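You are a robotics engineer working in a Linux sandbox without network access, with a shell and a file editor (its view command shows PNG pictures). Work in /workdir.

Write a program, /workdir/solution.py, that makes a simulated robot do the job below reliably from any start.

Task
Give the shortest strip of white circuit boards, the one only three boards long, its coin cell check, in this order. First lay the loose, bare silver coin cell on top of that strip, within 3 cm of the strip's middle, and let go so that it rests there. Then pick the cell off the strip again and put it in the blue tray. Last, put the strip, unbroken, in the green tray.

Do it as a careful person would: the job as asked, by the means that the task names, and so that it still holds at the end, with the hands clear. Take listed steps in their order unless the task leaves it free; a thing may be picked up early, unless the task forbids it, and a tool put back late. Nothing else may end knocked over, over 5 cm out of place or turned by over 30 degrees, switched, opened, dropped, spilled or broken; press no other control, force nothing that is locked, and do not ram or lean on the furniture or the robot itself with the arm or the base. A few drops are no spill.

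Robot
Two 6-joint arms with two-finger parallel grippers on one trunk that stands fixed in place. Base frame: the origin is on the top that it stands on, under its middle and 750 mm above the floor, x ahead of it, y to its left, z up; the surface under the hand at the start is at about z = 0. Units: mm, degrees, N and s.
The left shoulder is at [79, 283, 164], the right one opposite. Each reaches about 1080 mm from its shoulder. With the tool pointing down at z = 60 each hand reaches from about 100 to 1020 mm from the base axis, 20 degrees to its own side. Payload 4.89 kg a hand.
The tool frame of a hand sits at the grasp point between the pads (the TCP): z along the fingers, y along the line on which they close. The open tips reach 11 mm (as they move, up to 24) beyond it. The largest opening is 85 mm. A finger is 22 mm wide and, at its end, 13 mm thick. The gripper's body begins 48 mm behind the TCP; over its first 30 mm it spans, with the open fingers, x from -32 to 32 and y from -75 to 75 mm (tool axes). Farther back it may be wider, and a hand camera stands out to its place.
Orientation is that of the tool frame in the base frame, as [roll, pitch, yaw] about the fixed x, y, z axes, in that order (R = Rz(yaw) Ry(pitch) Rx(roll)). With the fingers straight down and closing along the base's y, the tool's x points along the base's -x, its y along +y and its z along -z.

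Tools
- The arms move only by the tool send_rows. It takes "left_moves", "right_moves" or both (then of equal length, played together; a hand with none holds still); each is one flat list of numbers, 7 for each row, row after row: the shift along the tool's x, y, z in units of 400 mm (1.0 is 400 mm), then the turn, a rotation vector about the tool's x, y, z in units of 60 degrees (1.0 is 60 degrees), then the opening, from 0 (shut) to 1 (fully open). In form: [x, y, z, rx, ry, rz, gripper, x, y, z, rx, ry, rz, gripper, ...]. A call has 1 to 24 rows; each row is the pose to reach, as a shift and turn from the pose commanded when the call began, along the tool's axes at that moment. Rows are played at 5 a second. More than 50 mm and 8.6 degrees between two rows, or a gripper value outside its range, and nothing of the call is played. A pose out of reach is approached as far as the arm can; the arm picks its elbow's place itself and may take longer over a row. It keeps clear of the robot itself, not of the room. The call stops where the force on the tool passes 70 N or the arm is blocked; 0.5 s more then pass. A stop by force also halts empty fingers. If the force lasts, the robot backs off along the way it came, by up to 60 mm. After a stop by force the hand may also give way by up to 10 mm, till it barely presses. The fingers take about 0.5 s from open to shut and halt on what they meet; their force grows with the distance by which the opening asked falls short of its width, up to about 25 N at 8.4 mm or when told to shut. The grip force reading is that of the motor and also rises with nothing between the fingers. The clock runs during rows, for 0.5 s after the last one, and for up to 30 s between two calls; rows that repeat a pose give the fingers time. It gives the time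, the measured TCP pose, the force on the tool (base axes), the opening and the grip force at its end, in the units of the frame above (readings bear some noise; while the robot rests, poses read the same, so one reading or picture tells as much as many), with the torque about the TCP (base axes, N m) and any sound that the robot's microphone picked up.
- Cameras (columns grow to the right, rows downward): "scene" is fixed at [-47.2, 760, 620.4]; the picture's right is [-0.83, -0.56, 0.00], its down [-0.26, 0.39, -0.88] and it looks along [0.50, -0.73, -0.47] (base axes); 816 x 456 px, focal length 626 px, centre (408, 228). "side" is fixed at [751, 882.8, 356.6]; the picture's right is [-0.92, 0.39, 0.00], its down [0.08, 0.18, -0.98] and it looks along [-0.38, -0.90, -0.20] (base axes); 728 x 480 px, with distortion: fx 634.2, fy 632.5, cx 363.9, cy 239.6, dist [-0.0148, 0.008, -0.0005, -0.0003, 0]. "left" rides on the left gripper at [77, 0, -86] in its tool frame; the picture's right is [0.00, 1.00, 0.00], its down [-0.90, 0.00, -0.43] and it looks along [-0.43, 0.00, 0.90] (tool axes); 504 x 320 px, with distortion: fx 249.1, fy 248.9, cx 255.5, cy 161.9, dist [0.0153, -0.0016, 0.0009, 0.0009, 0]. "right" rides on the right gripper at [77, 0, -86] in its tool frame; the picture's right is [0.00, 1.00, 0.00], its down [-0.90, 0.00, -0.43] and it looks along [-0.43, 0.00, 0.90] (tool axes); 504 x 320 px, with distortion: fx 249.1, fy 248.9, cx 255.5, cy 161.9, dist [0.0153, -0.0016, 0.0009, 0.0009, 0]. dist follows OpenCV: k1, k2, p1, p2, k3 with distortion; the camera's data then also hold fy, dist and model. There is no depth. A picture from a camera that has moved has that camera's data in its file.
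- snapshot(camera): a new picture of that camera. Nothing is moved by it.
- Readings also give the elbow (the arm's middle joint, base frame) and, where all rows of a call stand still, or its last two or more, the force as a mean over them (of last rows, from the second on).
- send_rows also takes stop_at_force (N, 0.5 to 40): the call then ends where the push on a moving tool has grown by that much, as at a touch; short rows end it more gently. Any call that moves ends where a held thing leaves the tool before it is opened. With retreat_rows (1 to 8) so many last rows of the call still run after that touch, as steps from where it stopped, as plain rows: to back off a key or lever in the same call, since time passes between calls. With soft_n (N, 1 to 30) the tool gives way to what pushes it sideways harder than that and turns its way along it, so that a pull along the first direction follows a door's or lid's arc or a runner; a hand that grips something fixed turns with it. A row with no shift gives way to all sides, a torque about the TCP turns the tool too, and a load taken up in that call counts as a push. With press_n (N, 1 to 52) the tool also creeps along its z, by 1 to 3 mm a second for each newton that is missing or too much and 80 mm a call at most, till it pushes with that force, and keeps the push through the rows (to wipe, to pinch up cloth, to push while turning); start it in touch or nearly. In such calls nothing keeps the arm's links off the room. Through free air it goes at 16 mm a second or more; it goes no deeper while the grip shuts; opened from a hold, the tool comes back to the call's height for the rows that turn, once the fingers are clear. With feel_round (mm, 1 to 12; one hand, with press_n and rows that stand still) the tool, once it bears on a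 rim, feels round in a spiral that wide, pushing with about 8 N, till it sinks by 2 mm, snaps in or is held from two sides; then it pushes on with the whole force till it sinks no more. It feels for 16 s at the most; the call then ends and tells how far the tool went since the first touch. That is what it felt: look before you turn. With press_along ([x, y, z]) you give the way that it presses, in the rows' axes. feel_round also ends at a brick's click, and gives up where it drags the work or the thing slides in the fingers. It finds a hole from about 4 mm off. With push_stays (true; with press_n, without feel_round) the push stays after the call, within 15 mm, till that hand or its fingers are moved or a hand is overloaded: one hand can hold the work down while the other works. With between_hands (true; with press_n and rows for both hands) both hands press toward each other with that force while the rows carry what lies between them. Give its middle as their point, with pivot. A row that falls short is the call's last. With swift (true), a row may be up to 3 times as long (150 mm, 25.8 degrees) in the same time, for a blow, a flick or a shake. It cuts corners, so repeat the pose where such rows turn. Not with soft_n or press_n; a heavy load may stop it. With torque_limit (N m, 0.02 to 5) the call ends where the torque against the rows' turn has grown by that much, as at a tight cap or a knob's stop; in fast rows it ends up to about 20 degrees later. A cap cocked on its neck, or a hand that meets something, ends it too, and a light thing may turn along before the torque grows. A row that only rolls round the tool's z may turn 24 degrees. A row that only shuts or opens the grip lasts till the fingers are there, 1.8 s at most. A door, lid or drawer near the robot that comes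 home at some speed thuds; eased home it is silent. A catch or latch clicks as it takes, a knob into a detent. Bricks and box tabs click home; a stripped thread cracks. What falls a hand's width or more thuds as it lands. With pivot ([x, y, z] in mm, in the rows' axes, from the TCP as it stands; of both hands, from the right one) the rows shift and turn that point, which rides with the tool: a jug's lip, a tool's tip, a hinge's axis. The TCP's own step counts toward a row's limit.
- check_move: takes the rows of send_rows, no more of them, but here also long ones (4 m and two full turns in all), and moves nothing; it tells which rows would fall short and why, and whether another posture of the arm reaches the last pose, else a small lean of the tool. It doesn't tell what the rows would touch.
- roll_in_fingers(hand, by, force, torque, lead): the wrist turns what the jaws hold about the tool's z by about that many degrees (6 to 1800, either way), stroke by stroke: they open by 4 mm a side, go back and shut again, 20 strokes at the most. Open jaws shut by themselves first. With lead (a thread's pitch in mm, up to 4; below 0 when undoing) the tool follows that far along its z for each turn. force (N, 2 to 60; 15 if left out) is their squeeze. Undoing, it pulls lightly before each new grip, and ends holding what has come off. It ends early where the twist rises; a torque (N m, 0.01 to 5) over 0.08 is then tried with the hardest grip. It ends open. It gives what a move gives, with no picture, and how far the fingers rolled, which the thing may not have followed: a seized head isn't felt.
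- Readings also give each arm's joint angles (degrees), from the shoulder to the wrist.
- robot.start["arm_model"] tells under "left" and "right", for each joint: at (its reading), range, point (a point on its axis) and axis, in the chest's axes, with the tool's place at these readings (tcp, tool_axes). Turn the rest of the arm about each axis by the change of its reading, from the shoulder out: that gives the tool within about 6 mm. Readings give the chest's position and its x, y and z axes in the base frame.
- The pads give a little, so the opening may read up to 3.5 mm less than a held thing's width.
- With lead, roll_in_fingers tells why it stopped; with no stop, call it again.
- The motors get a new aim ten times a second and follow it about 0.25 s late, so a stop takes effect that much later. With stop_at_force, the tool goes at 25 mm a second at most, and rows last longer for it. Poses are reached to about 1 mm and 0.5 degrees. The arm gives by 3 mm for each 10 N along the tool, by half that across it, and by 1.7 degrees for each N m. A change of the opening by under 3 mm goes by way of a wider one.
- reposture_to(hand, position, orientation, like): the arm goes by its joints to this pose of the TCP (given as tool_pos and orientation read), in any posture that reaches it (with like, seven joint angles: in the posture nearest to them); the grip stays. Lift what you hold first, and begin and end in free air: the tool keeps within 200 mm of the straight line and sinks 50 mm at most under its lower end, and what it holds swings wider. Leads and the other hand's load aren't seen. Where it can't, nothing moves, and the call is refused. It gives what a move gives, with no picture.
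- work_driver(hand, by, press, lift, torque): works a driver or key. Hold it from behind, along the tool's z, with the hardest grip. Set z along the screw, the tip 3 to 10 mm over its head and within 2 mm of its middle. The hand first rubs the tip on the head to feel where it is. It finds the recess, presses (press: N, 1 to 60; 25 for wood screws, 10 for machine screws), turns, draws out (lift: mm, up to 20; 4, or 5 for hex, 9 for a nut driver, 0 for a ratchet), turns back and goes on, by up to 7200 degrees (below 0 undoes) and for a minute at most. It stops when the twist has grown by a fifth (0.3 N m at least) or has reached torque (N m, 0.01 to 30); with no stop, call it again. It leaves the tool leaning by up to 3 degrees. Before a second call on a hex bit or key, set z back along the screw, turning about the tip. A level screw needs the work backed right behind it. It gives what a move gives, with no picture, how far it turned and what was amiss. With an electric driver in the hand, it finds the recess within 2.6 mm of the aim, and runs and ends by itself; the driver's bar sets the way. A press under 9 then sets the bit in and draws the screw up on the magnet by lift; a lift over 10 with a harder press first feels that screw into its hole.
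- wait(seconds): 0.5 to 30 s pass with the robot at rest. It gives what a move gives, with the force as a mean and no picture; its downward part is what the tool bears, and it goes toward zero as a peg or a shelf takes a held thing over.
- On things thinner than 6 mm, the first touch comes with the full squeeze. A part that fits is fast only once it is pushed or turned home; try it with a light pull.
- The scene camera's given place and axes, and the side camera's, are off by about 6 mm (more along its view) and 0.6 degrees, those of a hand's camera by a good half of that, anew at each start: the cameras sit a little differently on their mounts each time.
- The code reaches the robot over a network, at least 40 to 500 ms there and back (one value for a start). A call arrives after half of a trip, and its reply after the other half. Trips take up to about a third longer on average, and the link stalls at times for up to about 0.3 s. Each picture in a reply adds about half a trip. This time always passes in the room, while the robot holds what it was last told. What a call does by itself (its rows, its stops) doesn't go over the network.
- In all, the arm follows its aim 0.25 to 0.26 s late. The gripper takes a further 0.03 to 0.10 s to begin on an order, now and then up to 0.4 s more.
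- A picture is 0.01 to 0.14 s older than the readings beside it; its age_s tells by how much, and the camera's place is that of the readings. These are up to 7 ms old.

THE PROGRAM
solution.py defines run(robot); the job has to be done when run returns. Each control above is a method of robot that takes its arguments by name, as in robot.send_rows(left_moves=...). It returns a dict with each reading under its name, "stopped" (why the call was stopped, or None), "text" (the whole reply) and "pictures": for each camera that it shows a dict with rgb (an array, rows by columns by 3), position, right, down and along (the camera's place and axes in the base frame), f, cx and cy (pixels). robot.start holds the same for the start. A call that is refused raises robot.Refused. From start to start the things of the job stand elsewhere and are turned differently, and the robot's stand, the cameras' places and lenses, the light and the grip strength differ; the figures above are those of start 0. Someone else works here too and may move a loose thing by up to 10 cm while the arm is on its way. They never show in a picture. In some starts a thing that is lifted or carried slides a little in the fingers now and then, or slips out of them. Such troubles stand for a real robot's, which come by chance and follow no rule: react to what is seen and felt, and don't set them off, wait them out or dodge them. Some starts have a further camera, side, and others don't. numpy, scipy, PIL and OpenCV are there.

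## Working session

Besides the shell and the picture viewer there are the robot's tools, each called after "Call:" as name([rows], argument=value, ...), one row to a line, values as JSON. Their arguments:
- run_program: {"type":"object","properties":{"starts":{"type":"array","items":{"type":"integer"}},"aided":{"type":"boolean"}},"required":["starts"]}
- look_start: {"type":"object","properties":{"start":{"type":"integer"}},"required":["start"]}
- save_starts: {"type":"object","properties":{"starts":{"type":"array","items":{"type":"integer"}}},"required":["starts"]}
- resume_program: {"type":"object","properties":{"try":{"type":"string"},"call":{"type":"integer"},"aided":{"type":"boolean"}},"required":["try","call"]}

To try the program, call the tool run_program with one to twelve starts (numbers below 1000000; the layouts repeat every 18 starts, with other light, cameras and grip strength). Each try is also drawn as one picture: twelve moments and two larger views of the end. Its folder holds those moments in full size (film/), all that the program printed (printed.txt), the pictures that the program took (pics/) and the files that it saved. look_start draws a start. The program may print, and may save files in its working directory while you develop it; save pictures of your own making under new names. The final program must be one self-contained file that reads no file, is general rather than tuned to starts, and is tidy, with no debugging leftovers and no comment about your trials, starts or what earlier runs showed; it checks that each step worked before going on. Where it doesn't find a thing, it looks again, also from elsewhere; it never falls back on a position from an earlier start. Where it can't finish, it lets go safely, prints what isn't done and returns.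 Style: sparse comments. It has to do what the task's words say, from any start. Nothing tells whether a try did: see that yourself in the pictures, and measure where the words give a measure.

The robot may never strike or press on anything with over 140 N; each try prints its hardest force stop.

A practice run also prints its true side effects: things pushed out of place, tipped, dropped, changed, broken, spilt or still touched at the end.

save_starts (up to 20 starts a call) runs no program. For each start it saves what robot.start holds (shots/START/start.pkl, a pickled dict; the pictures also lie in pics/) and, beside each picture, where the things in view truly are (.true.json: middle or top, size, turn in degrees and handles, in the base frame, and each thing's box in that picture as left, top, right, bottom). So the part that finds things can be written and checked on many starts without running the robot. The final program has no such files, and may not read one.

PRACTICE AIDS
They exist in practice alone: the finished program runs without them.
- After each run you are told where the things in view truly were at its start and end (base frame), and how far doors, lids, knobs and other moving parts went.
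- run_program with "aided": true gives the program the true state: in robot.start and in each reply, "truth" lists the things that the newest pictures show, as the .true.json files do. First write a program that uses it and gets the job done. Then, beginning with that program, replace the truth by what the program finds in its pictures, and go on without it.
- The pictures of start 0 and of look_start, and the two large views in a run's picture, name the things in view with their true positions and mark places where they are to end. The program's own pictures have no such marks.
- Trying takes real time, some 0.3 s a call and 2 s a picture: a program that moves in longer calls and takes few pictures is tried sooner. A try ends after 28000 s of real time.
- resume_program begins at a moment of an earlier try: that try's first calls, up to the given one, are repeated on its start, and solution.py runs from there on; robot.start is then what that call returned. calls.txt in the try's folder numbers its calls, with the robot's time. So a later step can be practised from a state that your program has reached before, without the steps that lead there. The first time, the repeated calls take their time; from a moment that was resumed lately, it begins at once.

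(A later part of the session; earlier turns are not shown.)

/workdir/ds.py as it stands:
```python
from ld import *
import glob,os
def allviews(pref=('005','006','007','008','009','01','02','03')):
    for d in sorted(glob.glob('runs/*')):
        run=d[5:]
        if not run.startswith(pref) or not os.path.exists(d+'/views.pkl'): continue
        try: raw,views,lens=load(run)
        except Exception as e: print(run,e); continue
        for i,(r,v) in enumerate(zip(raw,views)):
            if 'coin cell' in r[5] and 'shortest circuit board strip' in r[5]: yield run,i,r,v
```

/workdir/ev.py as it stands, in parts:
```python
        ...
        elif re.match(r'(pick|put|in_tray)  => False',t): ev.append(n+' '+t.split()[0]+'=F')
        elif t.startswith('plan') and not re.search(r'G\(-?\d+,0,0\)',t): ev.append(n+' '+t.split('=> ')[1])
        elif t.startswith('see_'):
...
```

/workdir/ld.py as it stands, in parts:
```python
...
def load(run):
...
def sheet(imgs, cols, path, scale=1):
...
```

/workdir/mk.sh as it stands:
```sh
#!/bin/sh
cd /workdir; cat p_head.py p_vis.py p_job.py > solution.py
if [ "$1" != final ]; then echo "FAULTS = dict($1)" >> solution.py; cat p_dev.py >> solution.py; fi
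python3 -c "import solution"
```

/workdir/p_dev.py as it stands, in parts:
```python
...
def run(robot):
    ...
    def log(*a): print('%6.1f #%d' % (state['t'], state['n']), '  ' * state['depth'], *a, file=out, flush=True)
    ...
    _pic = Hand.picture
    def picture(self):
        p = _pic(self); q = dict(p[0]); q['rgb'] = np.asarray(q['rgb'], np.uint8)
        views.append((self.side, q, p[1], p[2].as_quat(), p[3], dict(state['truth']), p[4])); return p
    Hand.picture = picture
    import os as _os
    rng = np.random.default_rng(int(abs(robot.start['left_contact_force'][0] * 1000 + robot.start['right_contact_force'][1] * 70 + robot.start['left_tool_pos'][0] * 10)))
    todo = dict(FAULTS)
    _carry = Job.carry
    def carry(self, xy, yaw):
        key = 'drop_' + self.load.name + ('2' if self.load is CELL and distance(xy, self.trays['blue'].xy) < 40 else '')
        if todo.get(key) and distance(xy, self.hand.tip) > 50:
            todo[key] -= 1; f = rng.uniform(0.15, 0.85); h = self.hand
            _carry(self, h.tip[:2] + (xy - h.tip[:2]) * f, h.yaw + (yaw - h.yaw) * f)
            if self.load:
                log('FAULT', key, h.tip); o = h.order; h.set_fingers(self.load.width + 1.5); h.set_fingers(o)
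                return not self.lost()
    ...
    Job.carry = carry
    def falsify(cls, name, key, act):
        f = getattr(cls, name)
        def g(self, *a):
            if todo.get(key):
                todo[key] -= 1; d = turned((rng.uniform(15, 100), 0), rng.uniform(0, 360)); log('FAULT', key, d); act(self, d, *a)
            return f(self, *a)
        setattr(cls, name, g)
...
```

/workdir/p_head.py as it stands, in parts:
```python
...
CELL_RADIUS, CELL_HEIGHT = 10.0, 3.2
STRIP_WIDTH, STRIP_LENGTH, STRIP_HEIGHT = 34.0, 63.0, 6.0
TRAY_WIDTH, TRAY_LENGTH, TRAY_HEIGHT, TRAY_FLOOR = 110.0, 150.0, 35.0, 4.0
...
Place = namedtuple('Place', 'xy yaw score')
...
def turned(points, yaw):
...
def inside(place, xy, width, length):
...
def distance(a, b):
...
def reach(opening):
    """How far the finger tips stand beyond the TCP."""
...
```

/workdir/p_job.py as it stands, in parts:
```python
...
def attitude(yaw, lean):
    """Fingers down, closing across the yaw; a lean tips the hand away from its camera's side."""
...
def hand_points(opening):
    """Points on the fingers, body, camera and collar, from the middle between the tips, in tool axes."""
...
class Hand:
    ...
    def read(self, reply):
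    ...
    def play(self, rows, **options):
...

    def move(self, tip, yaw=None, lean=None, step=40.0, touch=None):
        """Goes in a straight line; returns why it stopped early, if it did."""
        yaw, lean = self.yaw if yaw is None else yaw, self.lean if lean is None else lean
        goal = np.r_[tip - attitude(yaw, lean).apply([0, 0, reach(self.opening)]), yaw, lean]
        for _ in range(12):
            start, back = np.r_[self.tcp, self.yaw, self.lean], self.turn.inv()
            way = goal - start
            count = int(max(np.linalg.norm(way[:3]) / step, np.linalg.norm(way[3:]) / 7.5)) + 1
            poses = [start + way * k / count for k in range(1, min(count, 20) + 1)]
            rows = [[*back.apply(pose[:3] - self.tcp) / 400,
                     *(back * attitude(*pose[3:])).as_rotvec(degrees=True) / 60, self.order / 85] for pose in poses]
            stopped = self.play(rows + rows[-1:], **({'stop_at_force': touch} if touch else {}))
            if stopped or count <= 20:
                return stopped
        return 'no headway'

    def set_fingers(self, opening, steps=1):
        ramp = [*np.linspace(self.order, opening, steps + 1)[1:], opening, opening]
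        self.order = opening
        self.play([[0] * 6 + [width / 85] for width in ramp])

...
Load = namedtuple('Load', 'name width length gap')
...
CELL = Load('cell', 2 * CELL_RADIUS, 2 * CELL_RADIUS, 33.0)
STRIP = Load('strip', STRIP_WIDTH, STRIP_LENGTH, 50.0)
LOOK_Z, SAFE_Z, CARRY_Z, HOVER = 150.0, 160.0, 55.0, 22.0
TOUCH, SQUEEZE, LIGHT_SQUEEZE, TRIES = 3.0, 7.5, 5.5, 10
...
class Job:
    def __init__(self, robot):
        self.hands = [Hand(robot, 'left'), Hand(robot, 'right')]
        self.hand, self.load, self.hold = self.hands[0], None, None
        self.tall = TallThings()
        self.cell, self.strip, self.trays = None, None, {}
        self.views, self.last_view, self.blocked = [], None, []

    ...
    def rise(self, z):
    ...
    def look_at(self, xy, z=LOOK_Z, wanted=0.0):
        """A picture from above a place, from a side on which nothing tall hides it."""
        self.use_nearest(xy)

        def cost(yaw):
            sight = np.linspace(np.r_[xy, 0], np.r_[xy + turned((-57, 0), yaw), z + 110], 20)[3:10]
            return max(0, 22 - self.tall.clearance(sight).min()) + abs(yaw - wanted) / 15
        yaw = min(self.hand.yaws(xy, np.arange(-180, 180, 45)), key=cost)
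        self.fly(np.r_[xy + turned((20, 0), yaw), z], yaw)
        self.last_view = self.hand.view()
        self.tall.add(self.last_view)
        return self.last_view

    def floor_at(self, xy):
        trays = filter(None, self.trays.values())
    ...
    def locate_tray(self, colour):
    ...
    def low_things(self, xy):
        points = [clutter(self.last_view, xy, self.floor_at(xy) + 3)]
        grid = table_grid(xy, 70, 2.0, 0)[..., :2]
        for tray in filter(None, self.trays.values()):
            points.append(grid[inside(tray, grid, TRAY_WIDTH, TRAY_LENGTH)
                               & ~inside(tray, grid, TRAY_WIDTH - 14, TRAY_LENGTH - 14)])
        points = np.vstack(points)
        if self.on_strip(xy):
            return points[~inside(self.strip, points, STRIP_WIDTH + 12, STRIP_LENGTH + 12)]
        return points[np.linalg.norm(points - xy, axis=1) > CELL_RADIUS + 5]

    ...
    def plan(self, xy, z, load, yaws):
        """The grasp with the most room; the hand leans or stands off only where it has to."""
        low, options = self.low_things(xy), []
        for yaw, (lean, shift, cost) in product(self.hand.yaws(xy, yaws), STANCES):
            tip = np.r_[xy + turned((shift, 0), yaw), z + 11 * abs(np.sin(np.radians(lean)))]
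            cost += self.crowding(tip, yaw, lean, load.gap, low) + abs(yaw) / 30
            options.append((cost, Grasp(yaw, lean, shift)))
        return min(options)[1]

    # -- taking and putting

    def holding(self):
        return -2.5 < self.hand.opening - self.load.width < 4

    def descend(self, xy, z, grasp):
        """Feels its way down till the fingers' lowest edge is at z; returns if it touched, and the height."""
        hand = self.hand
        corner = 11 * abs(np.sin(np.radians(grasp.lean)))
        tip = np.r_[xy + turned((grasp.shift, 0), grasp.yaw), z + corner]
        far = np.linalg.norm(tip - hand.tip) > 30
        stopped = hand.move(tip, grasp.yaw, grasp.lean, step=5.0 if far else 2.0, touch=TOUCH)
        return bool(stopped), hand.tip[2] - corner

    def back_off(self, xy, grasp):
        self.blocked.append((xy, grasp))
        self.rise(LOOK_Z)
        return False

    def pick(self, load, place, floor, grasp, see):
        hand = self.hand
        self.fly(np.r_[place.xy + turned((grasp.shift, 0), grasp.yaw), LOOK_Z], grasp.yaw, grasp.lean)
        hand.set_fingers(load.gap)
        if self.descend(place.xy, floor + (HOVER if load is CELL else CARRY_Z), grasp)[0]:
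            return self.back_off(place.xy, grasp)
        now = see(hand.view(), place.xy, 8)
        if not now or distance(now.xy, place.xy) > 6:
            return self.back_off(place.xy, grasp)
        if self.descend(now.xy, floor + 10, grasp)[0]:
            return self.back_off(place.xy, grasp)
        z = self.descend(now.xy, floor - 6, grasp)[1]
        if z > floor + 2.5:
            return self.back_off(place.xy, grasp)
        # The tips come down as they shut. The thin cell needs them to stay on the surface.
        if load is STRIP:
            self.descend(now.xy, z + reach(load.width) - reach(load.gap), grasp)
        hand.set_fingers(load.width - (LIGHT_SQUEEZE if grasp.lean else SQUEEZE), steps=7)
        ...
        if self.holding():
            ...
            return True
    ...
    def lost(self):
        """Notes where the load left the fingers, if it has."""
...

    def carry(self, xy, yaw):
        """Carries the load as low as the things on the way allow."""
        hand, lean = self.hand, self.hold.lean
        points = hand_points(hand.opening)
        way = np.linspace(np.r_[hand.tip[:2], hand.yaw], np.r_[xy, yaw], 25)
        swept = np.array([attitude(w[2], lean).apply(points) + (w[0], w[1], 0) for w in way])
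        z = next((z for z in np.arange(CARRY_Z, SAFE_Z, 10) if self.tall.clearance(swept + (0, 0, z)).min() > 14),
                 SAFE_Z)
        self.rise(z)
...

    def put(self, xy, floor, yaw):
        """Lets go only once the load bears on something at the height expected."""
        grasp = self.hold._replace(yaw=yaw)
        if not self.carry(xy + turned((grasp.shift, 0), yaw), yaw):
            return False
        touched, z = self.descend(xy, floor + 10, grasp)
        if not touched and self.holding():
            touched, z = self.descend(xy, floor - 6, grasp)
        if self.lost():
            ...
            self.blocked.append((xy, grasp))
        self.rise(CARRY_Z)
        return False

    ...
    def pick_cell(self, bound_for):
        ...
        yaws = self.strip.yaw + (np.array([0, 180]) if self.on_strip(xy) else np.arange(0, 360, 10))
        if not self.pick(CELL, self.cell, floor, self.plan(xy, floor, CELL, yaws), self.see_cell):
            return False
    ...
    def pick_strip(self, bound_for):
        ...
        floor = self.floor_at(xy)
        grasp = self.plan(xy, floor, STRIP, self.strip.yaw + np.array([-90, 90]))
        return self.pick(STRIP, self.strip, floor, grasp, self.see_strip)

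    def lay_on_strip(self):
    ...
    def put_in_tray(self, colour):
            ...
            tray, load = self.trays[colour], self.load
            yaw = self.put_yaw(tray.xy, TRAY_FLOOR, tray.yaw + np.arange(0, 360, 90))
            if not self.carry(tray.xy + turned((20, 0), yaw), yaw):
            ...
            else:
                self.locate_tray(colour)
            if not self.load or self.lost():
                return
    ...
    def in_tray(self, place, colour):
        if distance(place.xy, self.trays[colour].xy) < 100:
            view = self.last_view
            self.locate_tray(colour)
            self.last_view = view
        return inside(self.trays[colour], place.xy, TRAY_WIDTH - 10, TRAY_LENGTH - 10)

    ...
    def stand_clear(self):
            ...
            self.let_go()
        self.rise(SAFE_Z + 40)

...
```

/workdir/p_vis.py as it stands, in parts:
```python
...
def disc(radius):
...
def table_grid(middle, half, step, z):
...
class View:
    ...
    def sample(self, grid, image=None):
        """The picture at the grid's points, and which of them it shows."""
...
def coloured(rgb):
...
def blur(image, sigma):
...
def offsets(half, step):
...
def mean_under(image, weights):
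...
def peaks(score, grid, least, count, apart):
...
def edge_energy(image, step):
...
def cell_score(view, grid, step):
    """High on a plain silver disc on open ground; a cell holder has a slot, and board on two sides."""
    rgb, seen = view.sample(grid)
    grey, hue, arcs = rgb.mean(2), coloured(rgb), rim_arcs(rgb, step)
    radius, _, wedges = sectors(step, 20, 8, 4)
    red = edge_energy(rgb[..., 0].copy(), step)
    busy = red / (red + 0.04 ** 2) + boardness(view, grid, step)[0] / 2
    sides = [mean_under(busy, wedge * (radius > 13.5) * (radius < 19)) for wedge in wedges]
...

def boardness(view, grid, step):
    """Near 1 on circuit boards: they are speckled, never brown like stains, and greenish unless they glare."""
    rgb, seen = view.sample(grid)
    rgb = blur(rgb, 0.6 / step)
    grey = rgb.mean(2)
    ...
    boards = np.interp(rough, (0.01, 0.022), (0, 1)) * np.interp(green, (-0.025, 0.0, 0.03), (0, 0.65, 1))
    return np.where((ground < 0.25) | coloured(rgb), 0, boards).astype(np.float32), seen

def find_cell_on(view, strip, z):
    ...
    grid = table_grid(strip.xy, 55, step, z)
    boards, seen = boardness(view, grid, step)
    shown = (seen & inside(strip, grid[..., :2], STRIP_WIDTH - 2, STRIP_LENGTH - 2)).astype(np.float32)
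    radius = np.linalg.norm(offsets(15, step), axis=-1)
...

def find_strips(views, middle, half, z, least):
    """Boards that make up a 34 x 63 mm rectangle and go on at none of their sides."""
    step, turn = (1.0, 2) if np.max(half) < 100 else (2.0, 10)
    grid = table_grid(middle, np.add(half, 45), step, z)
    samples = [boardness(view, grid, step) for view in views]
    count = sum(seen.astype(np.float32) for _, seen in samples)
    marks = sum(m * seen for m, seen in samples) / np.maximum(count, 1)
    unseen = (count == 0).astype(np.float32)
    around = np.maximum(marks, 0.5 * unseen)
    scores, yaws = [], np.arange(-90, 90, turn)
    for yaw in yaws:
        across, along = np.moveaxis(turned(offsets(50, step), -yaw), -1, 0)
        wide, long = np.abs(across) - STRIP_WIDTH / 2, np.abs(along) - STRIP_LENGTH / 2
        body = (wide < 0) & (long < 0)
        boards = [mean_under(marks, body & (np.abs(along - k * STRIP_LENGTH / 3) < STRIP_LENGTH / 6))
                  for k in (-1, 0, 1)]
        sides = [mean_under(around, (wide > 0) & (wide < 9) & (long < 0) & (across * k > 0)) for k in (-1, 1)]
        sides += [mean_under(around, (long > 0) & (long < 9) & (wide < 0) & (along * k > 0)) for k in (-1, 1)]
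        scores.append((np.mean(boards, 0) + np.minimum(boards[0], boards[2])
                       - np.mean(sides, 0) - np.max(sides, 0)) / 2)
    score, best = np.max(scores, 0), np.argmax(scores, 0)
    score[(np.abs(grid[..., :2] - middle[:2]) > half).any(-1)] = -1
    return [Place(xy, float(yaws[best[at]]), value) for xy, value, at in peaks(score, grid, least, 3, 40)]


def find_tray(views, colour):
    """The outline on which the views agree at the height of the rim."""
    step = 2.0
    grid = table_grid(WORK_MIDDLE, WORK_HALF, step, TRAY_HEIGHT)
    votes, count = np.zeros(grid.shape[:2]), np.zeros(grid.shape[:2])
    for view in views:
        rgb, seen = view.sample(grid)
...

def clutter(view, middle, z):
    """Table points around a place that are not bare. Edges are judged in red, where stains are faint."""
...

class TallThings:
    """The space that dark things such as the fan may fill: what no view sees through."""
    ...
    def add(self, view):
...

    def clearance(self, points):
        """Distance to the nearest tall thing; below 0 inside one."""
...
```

```bash
cd /workdir && python3 ev.py 016 | cut -c1-330; cat > /tmp/a.py <<'E'
import sys; sys.path.insert(0,'/workdir')
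from ld import *
ims=[]
for run in ('016_start31','016_start37','016_start29'):
    raw,views,lens=load(run); n=0
    for k,(r,v) in enumerate(zip(raw,views)):
        t=r[5].get('shortest circuit board strip')
        if k<20 or not t: continue
        c=np.array(t[0])
        if S.distance(c,raw[15][5]['shortest circuit board strip'][0])>15 and S.distance(c,r[2])<70 and n<2 and r[2][2]<200:
            n+=1; g=S.table_grid(c[:2],60,0.5,c[2]+3); ims.append(v.sample(g)[0]); ims.append(S.boardness(v,g,0.5)[0]); print(run,k,t,S.find_strips([v],c[:2],30,c[2]+3,0.0)[:1])
sheet(ims,6,'v/a.png',1.0)
E
python3 /tmp/a.py
```

```text
016_start1 strip110:0.69 cell110:0.78 cell8:0.49 strip12:0.69 cell30:0.60 | #38 G(-140,-18,8), #47 draw_out ([466.2  83.8] 0.0), #55 G(-160,0,-8), #70 LEFT, #73 put=F, #112 FAULT drop_cell2 [ 648.4 -132.7   55.6], #119 see_cell 110=None, #121 see_cell 110=None, #123 see_cell 110=None, #125 see_cell 110=None, #127 see_cell 30=Non
016_start19 strip110:0.66 cell110:0.86 cell8:0.49 strip12:0.65 | #38 G(-140,-18,8), #47 draw_out ([465.   82.5] 0.0), #55 G(-160,0,-8), #92 FAULT drop_cell2 [ 653.  -137.6   55.6], #99 see_cell 110=None, #101 see_cell 110=None, #103 see_cell 110=None, #105 see_cell 110=None, #107 see_cell 30=None, #109 see_cell 30=None, #109 sur
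016_start29 strip110:0.73 cell110:0.89 cell8:0.36 strip12:0.79 strip8:0.65 strip30:0.46 | #71 FAULT drop_cell2 [583.3  38.   53.6], #78 cell  moved 40, #80 in_tray=F, #116 FAULT drop_strip [575.7 104.2  54.2], #123 see_stri 110=None, #125 see_stri 110=None, #127 see_stri 110=None, #129 see_stri 110=None, #129 survey (
016_start30 strip110:0.69 cell110:0.85 cell8:0.37 strip12:0.68 strip8:0.64 | #73 FAULT drop_cell2 [580.6  -5.6  54.3], #80 cell  moved 40, #82 in_tray=F, #117 FAULT drop_strip [590.6  44.7  54.4]
016_start31 strip110:0.68 cell110:0.89 cell8:0.49 strip12:0.67 strip8:0.66 | #38 G(110,0,-4), #73 FAULT drop_cell2 [627.  -20.   52.6], #95 FAULT drop_strip [556.6 114.6  56.7], #102 see_stri 110=None, #104 see_stri 110=None, #106 see_stri 110=None, #108 see_stri 110=None, #108 survey (, #143 survey (, #177 survey (
016_start33 strip110:0.66 cell110:0.90 cell8:0.25 strip12:0.65 | #38 G(120,0,-4), #74 FAULT drop_cell2 [631.5 -10.4  55.9], #81 see_cell 110=None, #83 see_cell 110=None, #86 see_cell 110=None, #88 see_cell 110=None, #91 see_cell 30=None, #93 see_cell 30=None, #96 see_cell 30=None, #98 see_cell 30=None, #98 survey (, #137 see_cel
016_start34 strip110:0.41 cell110:0.89 cell8:0.44 strip12:0.65 strip8:0.68 | #74 FAULT drop_cell2 [667.6 -60.1  74.1], #81 cell  moved 18, #98 FAULT drop_strip [630.1  53.9  56.2], #105 see_stri 110=None, #107 strip moved 38, #111 see_stri 110=None, #113 see_stri 110=None, #113 survey (
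016_start37 strip110:0.51 cell110:0.88 cell8:0.49 strip12:0.70 strip8:0.42 | #38 G(-140,-18,8), #47 draw_out ([466.2  82.5] 0.0), #55 G(-180,0,-8), #91 FAULT drop_cell2 [ 680.8 -180.8   55.8], #113 FAULT drop_strip [598.8 -33.3  55.3], #122 in_tray=F, #128 back_off, #129 pick=F, #133 in_tray=F, #139 back_off, #140 pick=F, #144 i
016_start31 27 ([532.0, 100.0, 3.0], -153.0, 0) [Place(xy=array([532.,  99.]), yaw=26.0, score=0.29096731543540955)]
016_start31 28 ([532.0, 100.0, 3.0], -153.0, 0) [Place(xy=array([532., 103.]), yaw=24.0, score=0.23597505688667297)]
016_start37 30 ([599.0, -36.0, 3.0], 4.0, 180) [Place(xy=array([598., -36.]), yaw=4.0, score=0.6127310395240784)]
016_start37 32 ([599.0, -36.0, 3.0], 4.0, 180) [Place(xy=array([596., -34.]), yaw=0.0, score=0.44952359795570374)]
016_start29 31 ([612.0, 112.0, 7.0], 149.0, 0) [Place(xy=array([611., 112.]), yaw=-32.0, score=0.3926210105419159)]
016_start29 32 ([612.0, 112.0, 7.0], 149.0, 0) [Place(xy=array([612., 112.]), yaw=-32.0, score=0.43802782893180847)]
```

View /workdir/v/a.png

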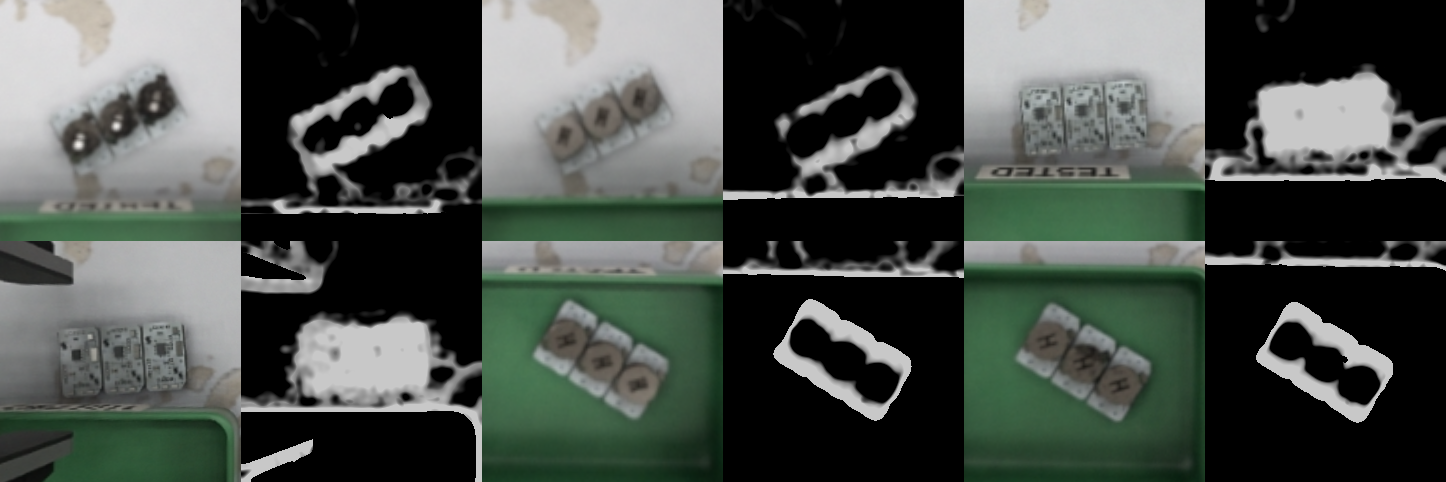

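```bash
cd /workdir && python3 - <<'E'
s=open('p_vis.py').read()
a=s.index('def find_strips'); b=s.index('def find_tray')
s=s[:a]+'''def find_strips(views, middle, half, z, least):
    """Boards that make up a 34 x 63 mm rectangle and go on at none of their sides.
    Along its middle there may be metal instead: the cell, or the holders if it has turned over."""
    step, turn = (1.0, 2) if np.max(half) < 100 else (2.0, 10)
    grid = table_grid(middle, np.add(half, 45), step, z)
    marks, filled, count = np.zeros((3, *grid.shape[:2]), np.float32)
    for view in views:
        rgb, seen = view.sample(grid)
        boards = boardness(rgb, step)
        metal = np.interp(np.abs(rgb.mean(2) - 1), (0.15, 0.3), (0, 0.9)) * ~coloured(rgb)
        marks += boards * seen
        filled += np.maximum(boards, metal) * seen
        count += seen
    marks, filled = marks / np.maximum(count, 1), filled / np.maximum(count, 1)
    around = np.maximum(marks, np.float32(count == 0) / 2)
    scores, yaws = [], np.arange(-90, 90, turn)
    for yaw in yaws:
        across, along = np.moveaxis(turned(offsets(50, step), -yaw), -1, 0)
        wide, long = np.abs(across) - STRIP_WIDTH / 2, np.abs(along) - STRIP_LENGTH / 2
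        thirds = [(wide < 0) & (np.abs(along - k * STRIP_LENGTH / 3) < STRIP_LENGTH / 6) for k in (-1, 0, 1)]
        boards = [np.minimum(mean_under(marks, third & (wide > -7)), mean_under(filled, third)) for third in thirds]
        sides = [mean_under(around, (wide > 0) & (wide < 9) & (long < 0) & (across * k > 0)) for k in (-1, 1)]
        sides += [mean_under(around, (long > 0) & (long < 9) & (wide < 0) & (along * k > 0)) for k in (-1, 1)]
        scores.append((np.mean(boards, 0) + np.minimum(boards[0], boards[2])
                       - np.mean(sides, 0) - np.max(sides, 0)) / 2)
    score, best = np.max(scores, 0), np.argmax(scores, 0)
    score[(np.abs(grid[..., :2] - middle[:2]) > half).any(-1)] = -1
    return [Place(xy, float(yaws[best[at]]), value) for xy, value, at in peaks(score, grid, least, 3, 40)]


'''+s[b:]
s=s.replace('''def boardness(view, grid, step):
    """Near 1 on circuit boards: they are speckled, never brown like stains, and greenish unless they glare."""
    rgb, seen = view.sample(grid)
''','''def boardness(rgb, step):
    """Near 1 on circuit boards: they are speckled, never brown like stains, and greenish unless they glare."""
''').replace("0, boards).astype(np.float32), seen","0, boards).astype(np.float32)")
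s=s.replace("boardness(view, grid, step)[0] / 2","boardness(rgb, step) / 2")
s=s.replace("    boards, seen = boardness(view, grid, step)\n","    rgb, seen = view.sample(grid)\n    boards = boardness(rgb, step)\n")
a=s.index('def clutter'); b=s.index('class TallThings')
s=s[:a]+'''def clutter(view, grid):
    """Which points of a 1 mm grid are not bare, and which are seen. Edges are judged in red, where stains are faint."""
    rgb, seen = view.sample(grid)
    red = rgb[..., 0].copy()
    sharp = np.sqrt(edge_energy(red, 1.0)) > 0.06 * (blur(red, 1.5) + 0.1)
    dark = (rgb.mean(2) < 0.4) & ~coloured(rgb)
    boards = cv2.erode(boardness(rgb, 1.0), disc(3)) > 0.5
    return seen & (sharp | dark | boards), seen


'''+s[b:]
s=s.replace('''    def clearance(self, points):''','''    def heights(self, points):
        layers = self.filled().sum(0)
        index = (points[..., :2] - self.grid[0, 0, :2]) / self.STEP
        return ndi.map_coordinates(np.r_[0, self.LEVELS][layers], np.moveaxis(index, -1, 0), order=0, mode='nearest')

    def clearance(self, points):''')
open('p_vis.py','w').write(s)

s=open('p_job.py').read()
a=s.index('    def move(self, tip'); b=s.index('    def set_fingers')
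s=s[:a]+'''    def follow(self, stops, step=40.0, touch=None):
        """Goes through stops of x, y, z, yaw and lean in straight lines; returns why it stopped early, if it did."""
        goals = [np.r_[stop[:3] - attitude(*stop[3:]).apply([0, 0, reach(self.opening)]), stop[3:]] for stop in stops]
        for _ in range(12):
            poses, back = [np.r_[self.tcp, self.yaw, self.lean]], self.turn.inv()
            for goal in goals:
                way = goal - poses[-1]
                count = int(max(np.linalg.norm(way[:3]) / step, np.linalg.norm(way[3:]) / 7.5)) + 1
                poses.extend(np.linspace(poses[-1], goal, count + 1)[1:])
            poses, goals = poses[1:24], poses[24:]
            rows = [[*back.apply(pose[:3] - self.tcp) / 400,
                     *(back * attitude(*pose[3:])).as_rotvec(degrees=True) / 60, self.order / 85] for pose in poses]
            stopped = self.play(rows + rows[-1:], **({'stop_at_force': touch} if touch else {}))
            if stopped or not goals:
                return stopped
        return 'no headway'

    def move(self, tip, yaw=None, lean=None, **options):
        stop = np.r_[tip, self.yaw if yaw is None else yaw, self.lean if lean is None else lean]
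        return self.follow([stop], **options)

'''+s[b:]
s=s.replace('''LOOK_Z, SAFE_Z, CARRY_Z, HOVER = 150.0, 160.0, 55.0, 22.0''','''STRIP_BY_ENDS = Load('strip', STRIP_LENGTH, STRIP_WIDTH, 79.0)
LOOK_Z, SAFE_Z, STRIP_HOVER, CELL_HOVER, HEADROOM = 150.0, 200.0, 55.0, 22.0, 10.0''')
s=s.replace("self.views, self.last_view, self.blocked = [], None, []","self.views, self.looks, self.blocked = [], [], []")
s=s.replace('''        self.last_view = self.hand.view()
        self.tall.add(self.last_view)
        return self.last_view
''','''        view = self.hand.view()
        self.tall.add(view)
        self.looks = self.looks[-2:] + [(xy, view)]
        return view
''')
s=s.replace('''        points = [clutter(self.last_view, xy, self.floor_at(xy) + 3)]
        grid = table_grid(xy, 70, 2.0, 0)[..., :2]
        for tray in filter(None, self.trays.values()):
            points.append(grid[inside(tray, grid, TRAY_WIDTH, TRAY_LENGTH)
                               & ~inside(tray, grid, TRAY_WIDTH - 14, TRAY_LENGTH - 14)])
        points = np.vstack(points)
''','''        view = min(self.looks[::-1], key=lambda look: distance(look[0], xy) > 20)[1]
        grid = table_grid(xy, 70, 1.0, self.floor_at(xy) + 3)
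        covered, points = clutter(view, grid)[0], grid[..., :2]
        for tray in filter(None, self.trays.values()):
            covered |= (inside(tray, points, TRAY_WIDTH, TRAY_LENGTH)
                        & ~inside(tray, points, TRAY_WIDTH - 14, TRAY_LENGTH - 14))
        points = points[covered]
''')
s=s.replace('''        return min(options)[1]
''','''        return min(options)

    def relief(self, middle, half):
        """How high things may stand around a place. What the last looks don't show bare counts as high as a tray."""
        grid = table_grid(middle, half, 1.0, 3.0)
        points = grid[..., :2]
        covered, seen = np.any([clutter(view, grid) for _, view in self.looks], 0)
        patches, _ = ndi.label(covered)
        covered &= (np.bincount(patches.ravel()) > 40)[patches]
        heights = np.where(covered | ~seen, TRAY_HEIGHT, 0.0)
        heights[np.linalg.norm(points - self.cell.xy, axis=-1) < CELL_RADIUS + 6] = 0
        heights[inside(self.strip, points, STRIP_WIDTH + 14, STRIP_LENGTH + 14)] = STRIP_HEIGHT
        for tray in self.trays.values():
            heights[inside(tray, points, TRAY_WIDTH, TRAY_LENGTH)] = TRAY_HEIGHT
        return np.maximum(cv2.dilate(heights, disc(6)), cv2.dilate(self.tall.heights(grid), disc(10)))

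    def route(self, xy, yaw):
        """The way with one bend that stays lowest, so that a slipping load neither bounces nor rolls off."""
        hand, load = self.hand, self.load
        middle, half = (hand.tip[:2] + xy) / 2, int(distance(hand.tip, xy) / 2) + 200
        relief = self.relief(middle, half)
        corners = list(product(np.linspace(-load.length / 2, load.length / 2, 5), (-load.width / 2, load.width / 2), [0]))
        points, yaws = np.vstack([hand_points(hand.opening), corners]), np.linspace(hand.yaw, yaw, 21)
        swept = np.array([attitude(turn, self.hold.lean).apply(points) for turn in yaws])
        options = []
        for bend in middle + offsets(120, 15).reshape(-1, 2):
            way = np.vstack([np.linspace(hand.tip[:2], bend, 11), np.linspace(bend, xy, 11)[1:]])
            i, j = np.clip(swept[..., :2] + way[:, None] - middle + half, 0, 2 * half).astype(int).T
            z = ndi.maximum_filter1d((relief[i, j].T - swept[..., 2]).max(1), 3).clip(4) + HEADROOM
            cost = np.linalg.norm(np.diff(way, axis=0), axis=1) @ (z[1:] * z[:-1])
            options.append((cost, np.c_[way, z, yaws, np.full(len(z), self.hold.lean)]))
        return min(options, key=lambda option: option[0])[1]
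''')
s=s.replace("floor + (HOVER if load is CELL else CARRY_Z)","floor + (CELL_HOVER if load is CELL else STRIP_HOVER)")
s=s.replace("        if load is STRIP:\n","        if load is not CELL:\n")
a=s.index('    def carry('); b=s.index('    def put(')
s=s[:a]+'''    def carry(self, xy, yaw):
        """Ends high enough for a look at what lies below."""
        stops = self.route(xy, yaw)
        stops[-1, 2] = max(stops[-1, 2], CELL_HOVER + STRIP_HEIGHT)
        self.hand.follow(stops, step=20.0)
        return not self.lost()

'''+s[b:]
s=s.replace('''        grasp = self.hold._replace(yaw=yaw)
        if not self.carry(xy + turned((grasp.shift, 0), yaw), yaw):
            return False
        touched, z = self.descend(xy, floor + 10, grasp)
''','''        grasp = self.hold._replace(yaw=yaw)
        self.hand.move(np.r_[xy + turned((grasp.shift, 0), yaw), self.hand.tip[2]], step=10.0)
        if self.lost():
            return False
        touched, z = self.descend(xy, floor + 10, grasp)
''')
s=s.replace("        self.rise(CARRY_Z)\n","        self.rise(STRIP_HOVER)\n")
s=s.replace("self.plan(xy, floor, CELL, yaws), self.see_cell)","self.plan(xy, floor, CELL, yaws)[1], self.see_cell)")
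s=s.replace('''        grasp = self.plan(xy, floor, STRIP, self.strip.yaw + np.array([-90, 90]))
        return self.pick(STRIP, self.strip, floor, grasp, self.see_strip)
''','''        cost, grasp = self.plan(xy, floor, STRIP, self.strip.yaw + np.array([-90, 90]))
        other_cost, other = self.plan(xy, floor, STRIP_BY_ENDS, self.strip.yaw + np.array([0, 180]))
        if other_cost + 100 < cost:
            return self.pick(STRIP_BY_ENDS, self.strip, floor, other, self.see_strip)
        return self.pick(STRIP, self.strip, floor, grasp, self.see_strip)
''')
s=s.replace("tray.yaw + np.arange(0, 360, 90))","tray.yaw + np.arange(0, 360, 180 if load is STRIP_BY_ENDS else 90))")
s=s.replace('''            view = self.last_view
            self.locate_tray(colour)
            self.last_view = view
''','''            self.locate_tray(colour)
''')
s=s.replace("self.rise(SAFE_Z + 40)","self.rise(SAFE_Z)")
open('p_job.py','w').write(s)
s=open('p_dev.py').read()
a=s.index('    _carry = Job.carry'); b=s.index('    def falsify')
s=s[:a]+'''    _route = Job.route
    def route(self, xy, yaw):
        st = _route(self, xy, yaw); log('route', st[10, :2], st[:, 2].astype(int))
        key = 'drop_' + self.load.name + ('2' if self.load is CELL and distance(xy, self.trays['blue'].xy) < 40 else '')
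        if todo.get(key) and distance(xy, self.hand.tip) > 50:
            todo[key] -= 1; h = self.hand
            ds = np.r_[0, np.linalg.norm(np.diff(st[:, :3], axis=0), axis=1)].cumsum(); k = int(np.searchsorted(ds, rng.uniform(*todo.get('span', (0.1, 0.9))) * ds[-1]))
            h.follow(st[:k + 1], step=20.0)
            if self.holding():
                log('FAULT', key, h.tip); o = h.order; h.set_fingers(self.load.width + 1.5); h.set_fingers(o)
            return np.r_[h.tip, h.yaw, h.lean][None]
        return st
    Job.route = route
'''+s[b:]
open('p_dev.py','w').write(s)
s=open('ev.py').read().replace("ev.append(n+' '+t.split('=> ')[1])","ev.append(n+' '+t.split('=> ')[1]) if ' strip ' not in t else 0"); open('ev.py','w').write(s)
E
./mk.sh; cat > t23.py <<'E'
from ds import *
import importlib.util
pos=[];neg=[];err=[]
for run,i,r,v in allviews(('012','013','016')):
    if i<(16 if run>'014' else 12) or r[2][2]>200: continue
    t=r[5]['shortest circuit board strip']; c=np.array(t[0])
    if c[2]>9 or S.distance(c,r[2])>45: continue
    P=S.find_strips([v],c[:2],110 if r[2][2]>140 else 12,c[2]+3,0.0)
    hit=[p for p in P if S.distance(p.xy,c)<8]
    pos.append((round(hit[0].score,2) if hit else 0,run,i,t[2])); neg+=[(round(p.score,2),run,i,tuple(p.xy)) for p in P if S.distance(p.xy,c)>=8]
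    if hit: err.append((S.distance(hit[0].xy,c),abs((hit[0].yaw-t[1]+90)%180-90)))
print(len(pos),sorted(pos)[:14],np.median([p[0] for p in pos])); print([n[:3] for n in sorted(neg)[-4:]]); print(np.percentile(err,[50,95,100],axis=0))
E
time python3 t23.py
```

```text
212 [(0, '013_start14', 49, 180), (0, '016_start37', 25, 180), (0.1, '012_start9', 18, 180), (0.13, '012_start8', 18, 180), (0.13, '016_start33', 22, 180), (0.15, '016_start29', 22, 180), (0.15, '016_start30', 22, 180), (0.15, '016_start31', 22, 180), (0.16, '012_start0', 18, 180), (0.16, '013_start16', 18, 180), (0.17, '012_start7', 18, 180), (0.17, '013_start10', 18, 180), (0.17, '013_start12', 18, 180), (0.18, '013_start17', 18, 180)] 0.69
[(0.36, '012_start1', 15), (0.36, '013_start12', 25), (0.36, '016_start37', 28), (0.37, '016_start1', 19)]
[[ 2.    1.  ]
 [ 3.    4.  ]
 [ 7.62 35.  ]]
real	4m7.426s
user	4m6.081s
sys	0m0.986s
```

```bash
cd /workdir && ls && wc -l p_*.py && cat mk.sh && cat p_head.py
```

```text
d1.py
d2.py
d3.py
ds.py
ev.py
good_dev1.py
hold.py
ld.py
lib0.py
mk.sh
p_dev.py
p_head.py
p_job.py
p_vis.py
pics
runs
shots
sm.sh
solution.py
start0
t1.py
t10.py
t11.py
t12.py
t13.py
t14.py
t15.py
t16.py
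t17.py
t18.py
t19.py
t2.py
t20.py
t21.py
t22.py
t23.py
t3.py
t4.py
t5.py
t6.py
t7.py
t8.py
t9.py
truth.py
v
vis.py
   85 p_dev.py
   49 p_head.py
  546 p_job.py
  340 p_vis.py
 1020 total
#!/bin/sh
cd /workdir; cat p_head.py p_vis.py p_job.py > solution.py
if [ "$1" != final ]; then echo "FAULTS = dict($1)" >> solution.py; cat p_dev.py >> solution.py; fi
python3 -c "import solution"
"""Coin cell check: the cell onto the three-board strip, the cell into the blue tray,
the strip into the green tray. Lengths are mm and angles degrees, in the base frame."""
from collections import namedtuple
from itertools import chain, product

import cv2
import numpy as np
from scipy import ndimage as ndi
from scipy.spatial.transform import Rotation

CELL_RADIUS, CELL_HEIGHT = 10.0, 3.2
STRIP_WIDTH, STRIP_LENGTH, STRIP_HEIGHT = 34.0, 63.0, 6.0
TRAY_WIDTH, TRAY_LENGTH, TRAY_HEIGHT, TRAY_FLOOR = 110.0, 150.0, 35.0, 4.0
WORK_MIDDLE, WORK_HALF = (490.0, 0.0), (380.0, 560.0)

# A thing's width lies along its yaw, its length across it.
Place = namedtuple('Place', 'xy yaw score')


class Trouble(Exception):
    pass


def turned(points, yaw):
    c, s = np.cos(np.radians(yaw)), np.sin(np.radians(yaw))
    return np.asarray(points, float) @ np.array([[c, s], [-s, c]])


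def inside(place, xy, width, length):
    local = np.abs(turned(np.asarray(xy) - place.xy, -place.yaw))
    return (local[..., 0] <= width / 2) & (local[..., 1] <= length / 2)


def distance(a, b):
    return float(np.linalg.norm(np.asarray(a)[:2] - np.asarray(b)[:2]))


def reach(opening):
    """How far the finger tips stand beyond the TCP."""
    return np.sqrt(57.15 ** 2 - (opening / 2 - 5.7) ** 2) - 32.9


def finger_boxes(opening):
    """Pad and link of the finger on the tool's +y side, as ranges in x, y and z."""
    y, tip = opening / 2, reach(opening)
    return [((-11, 11), (y, y + 13), (tip - 38, tip)),
            ((-16, 16), (y, y + 33), (tip - 66, tip - 38))]
```

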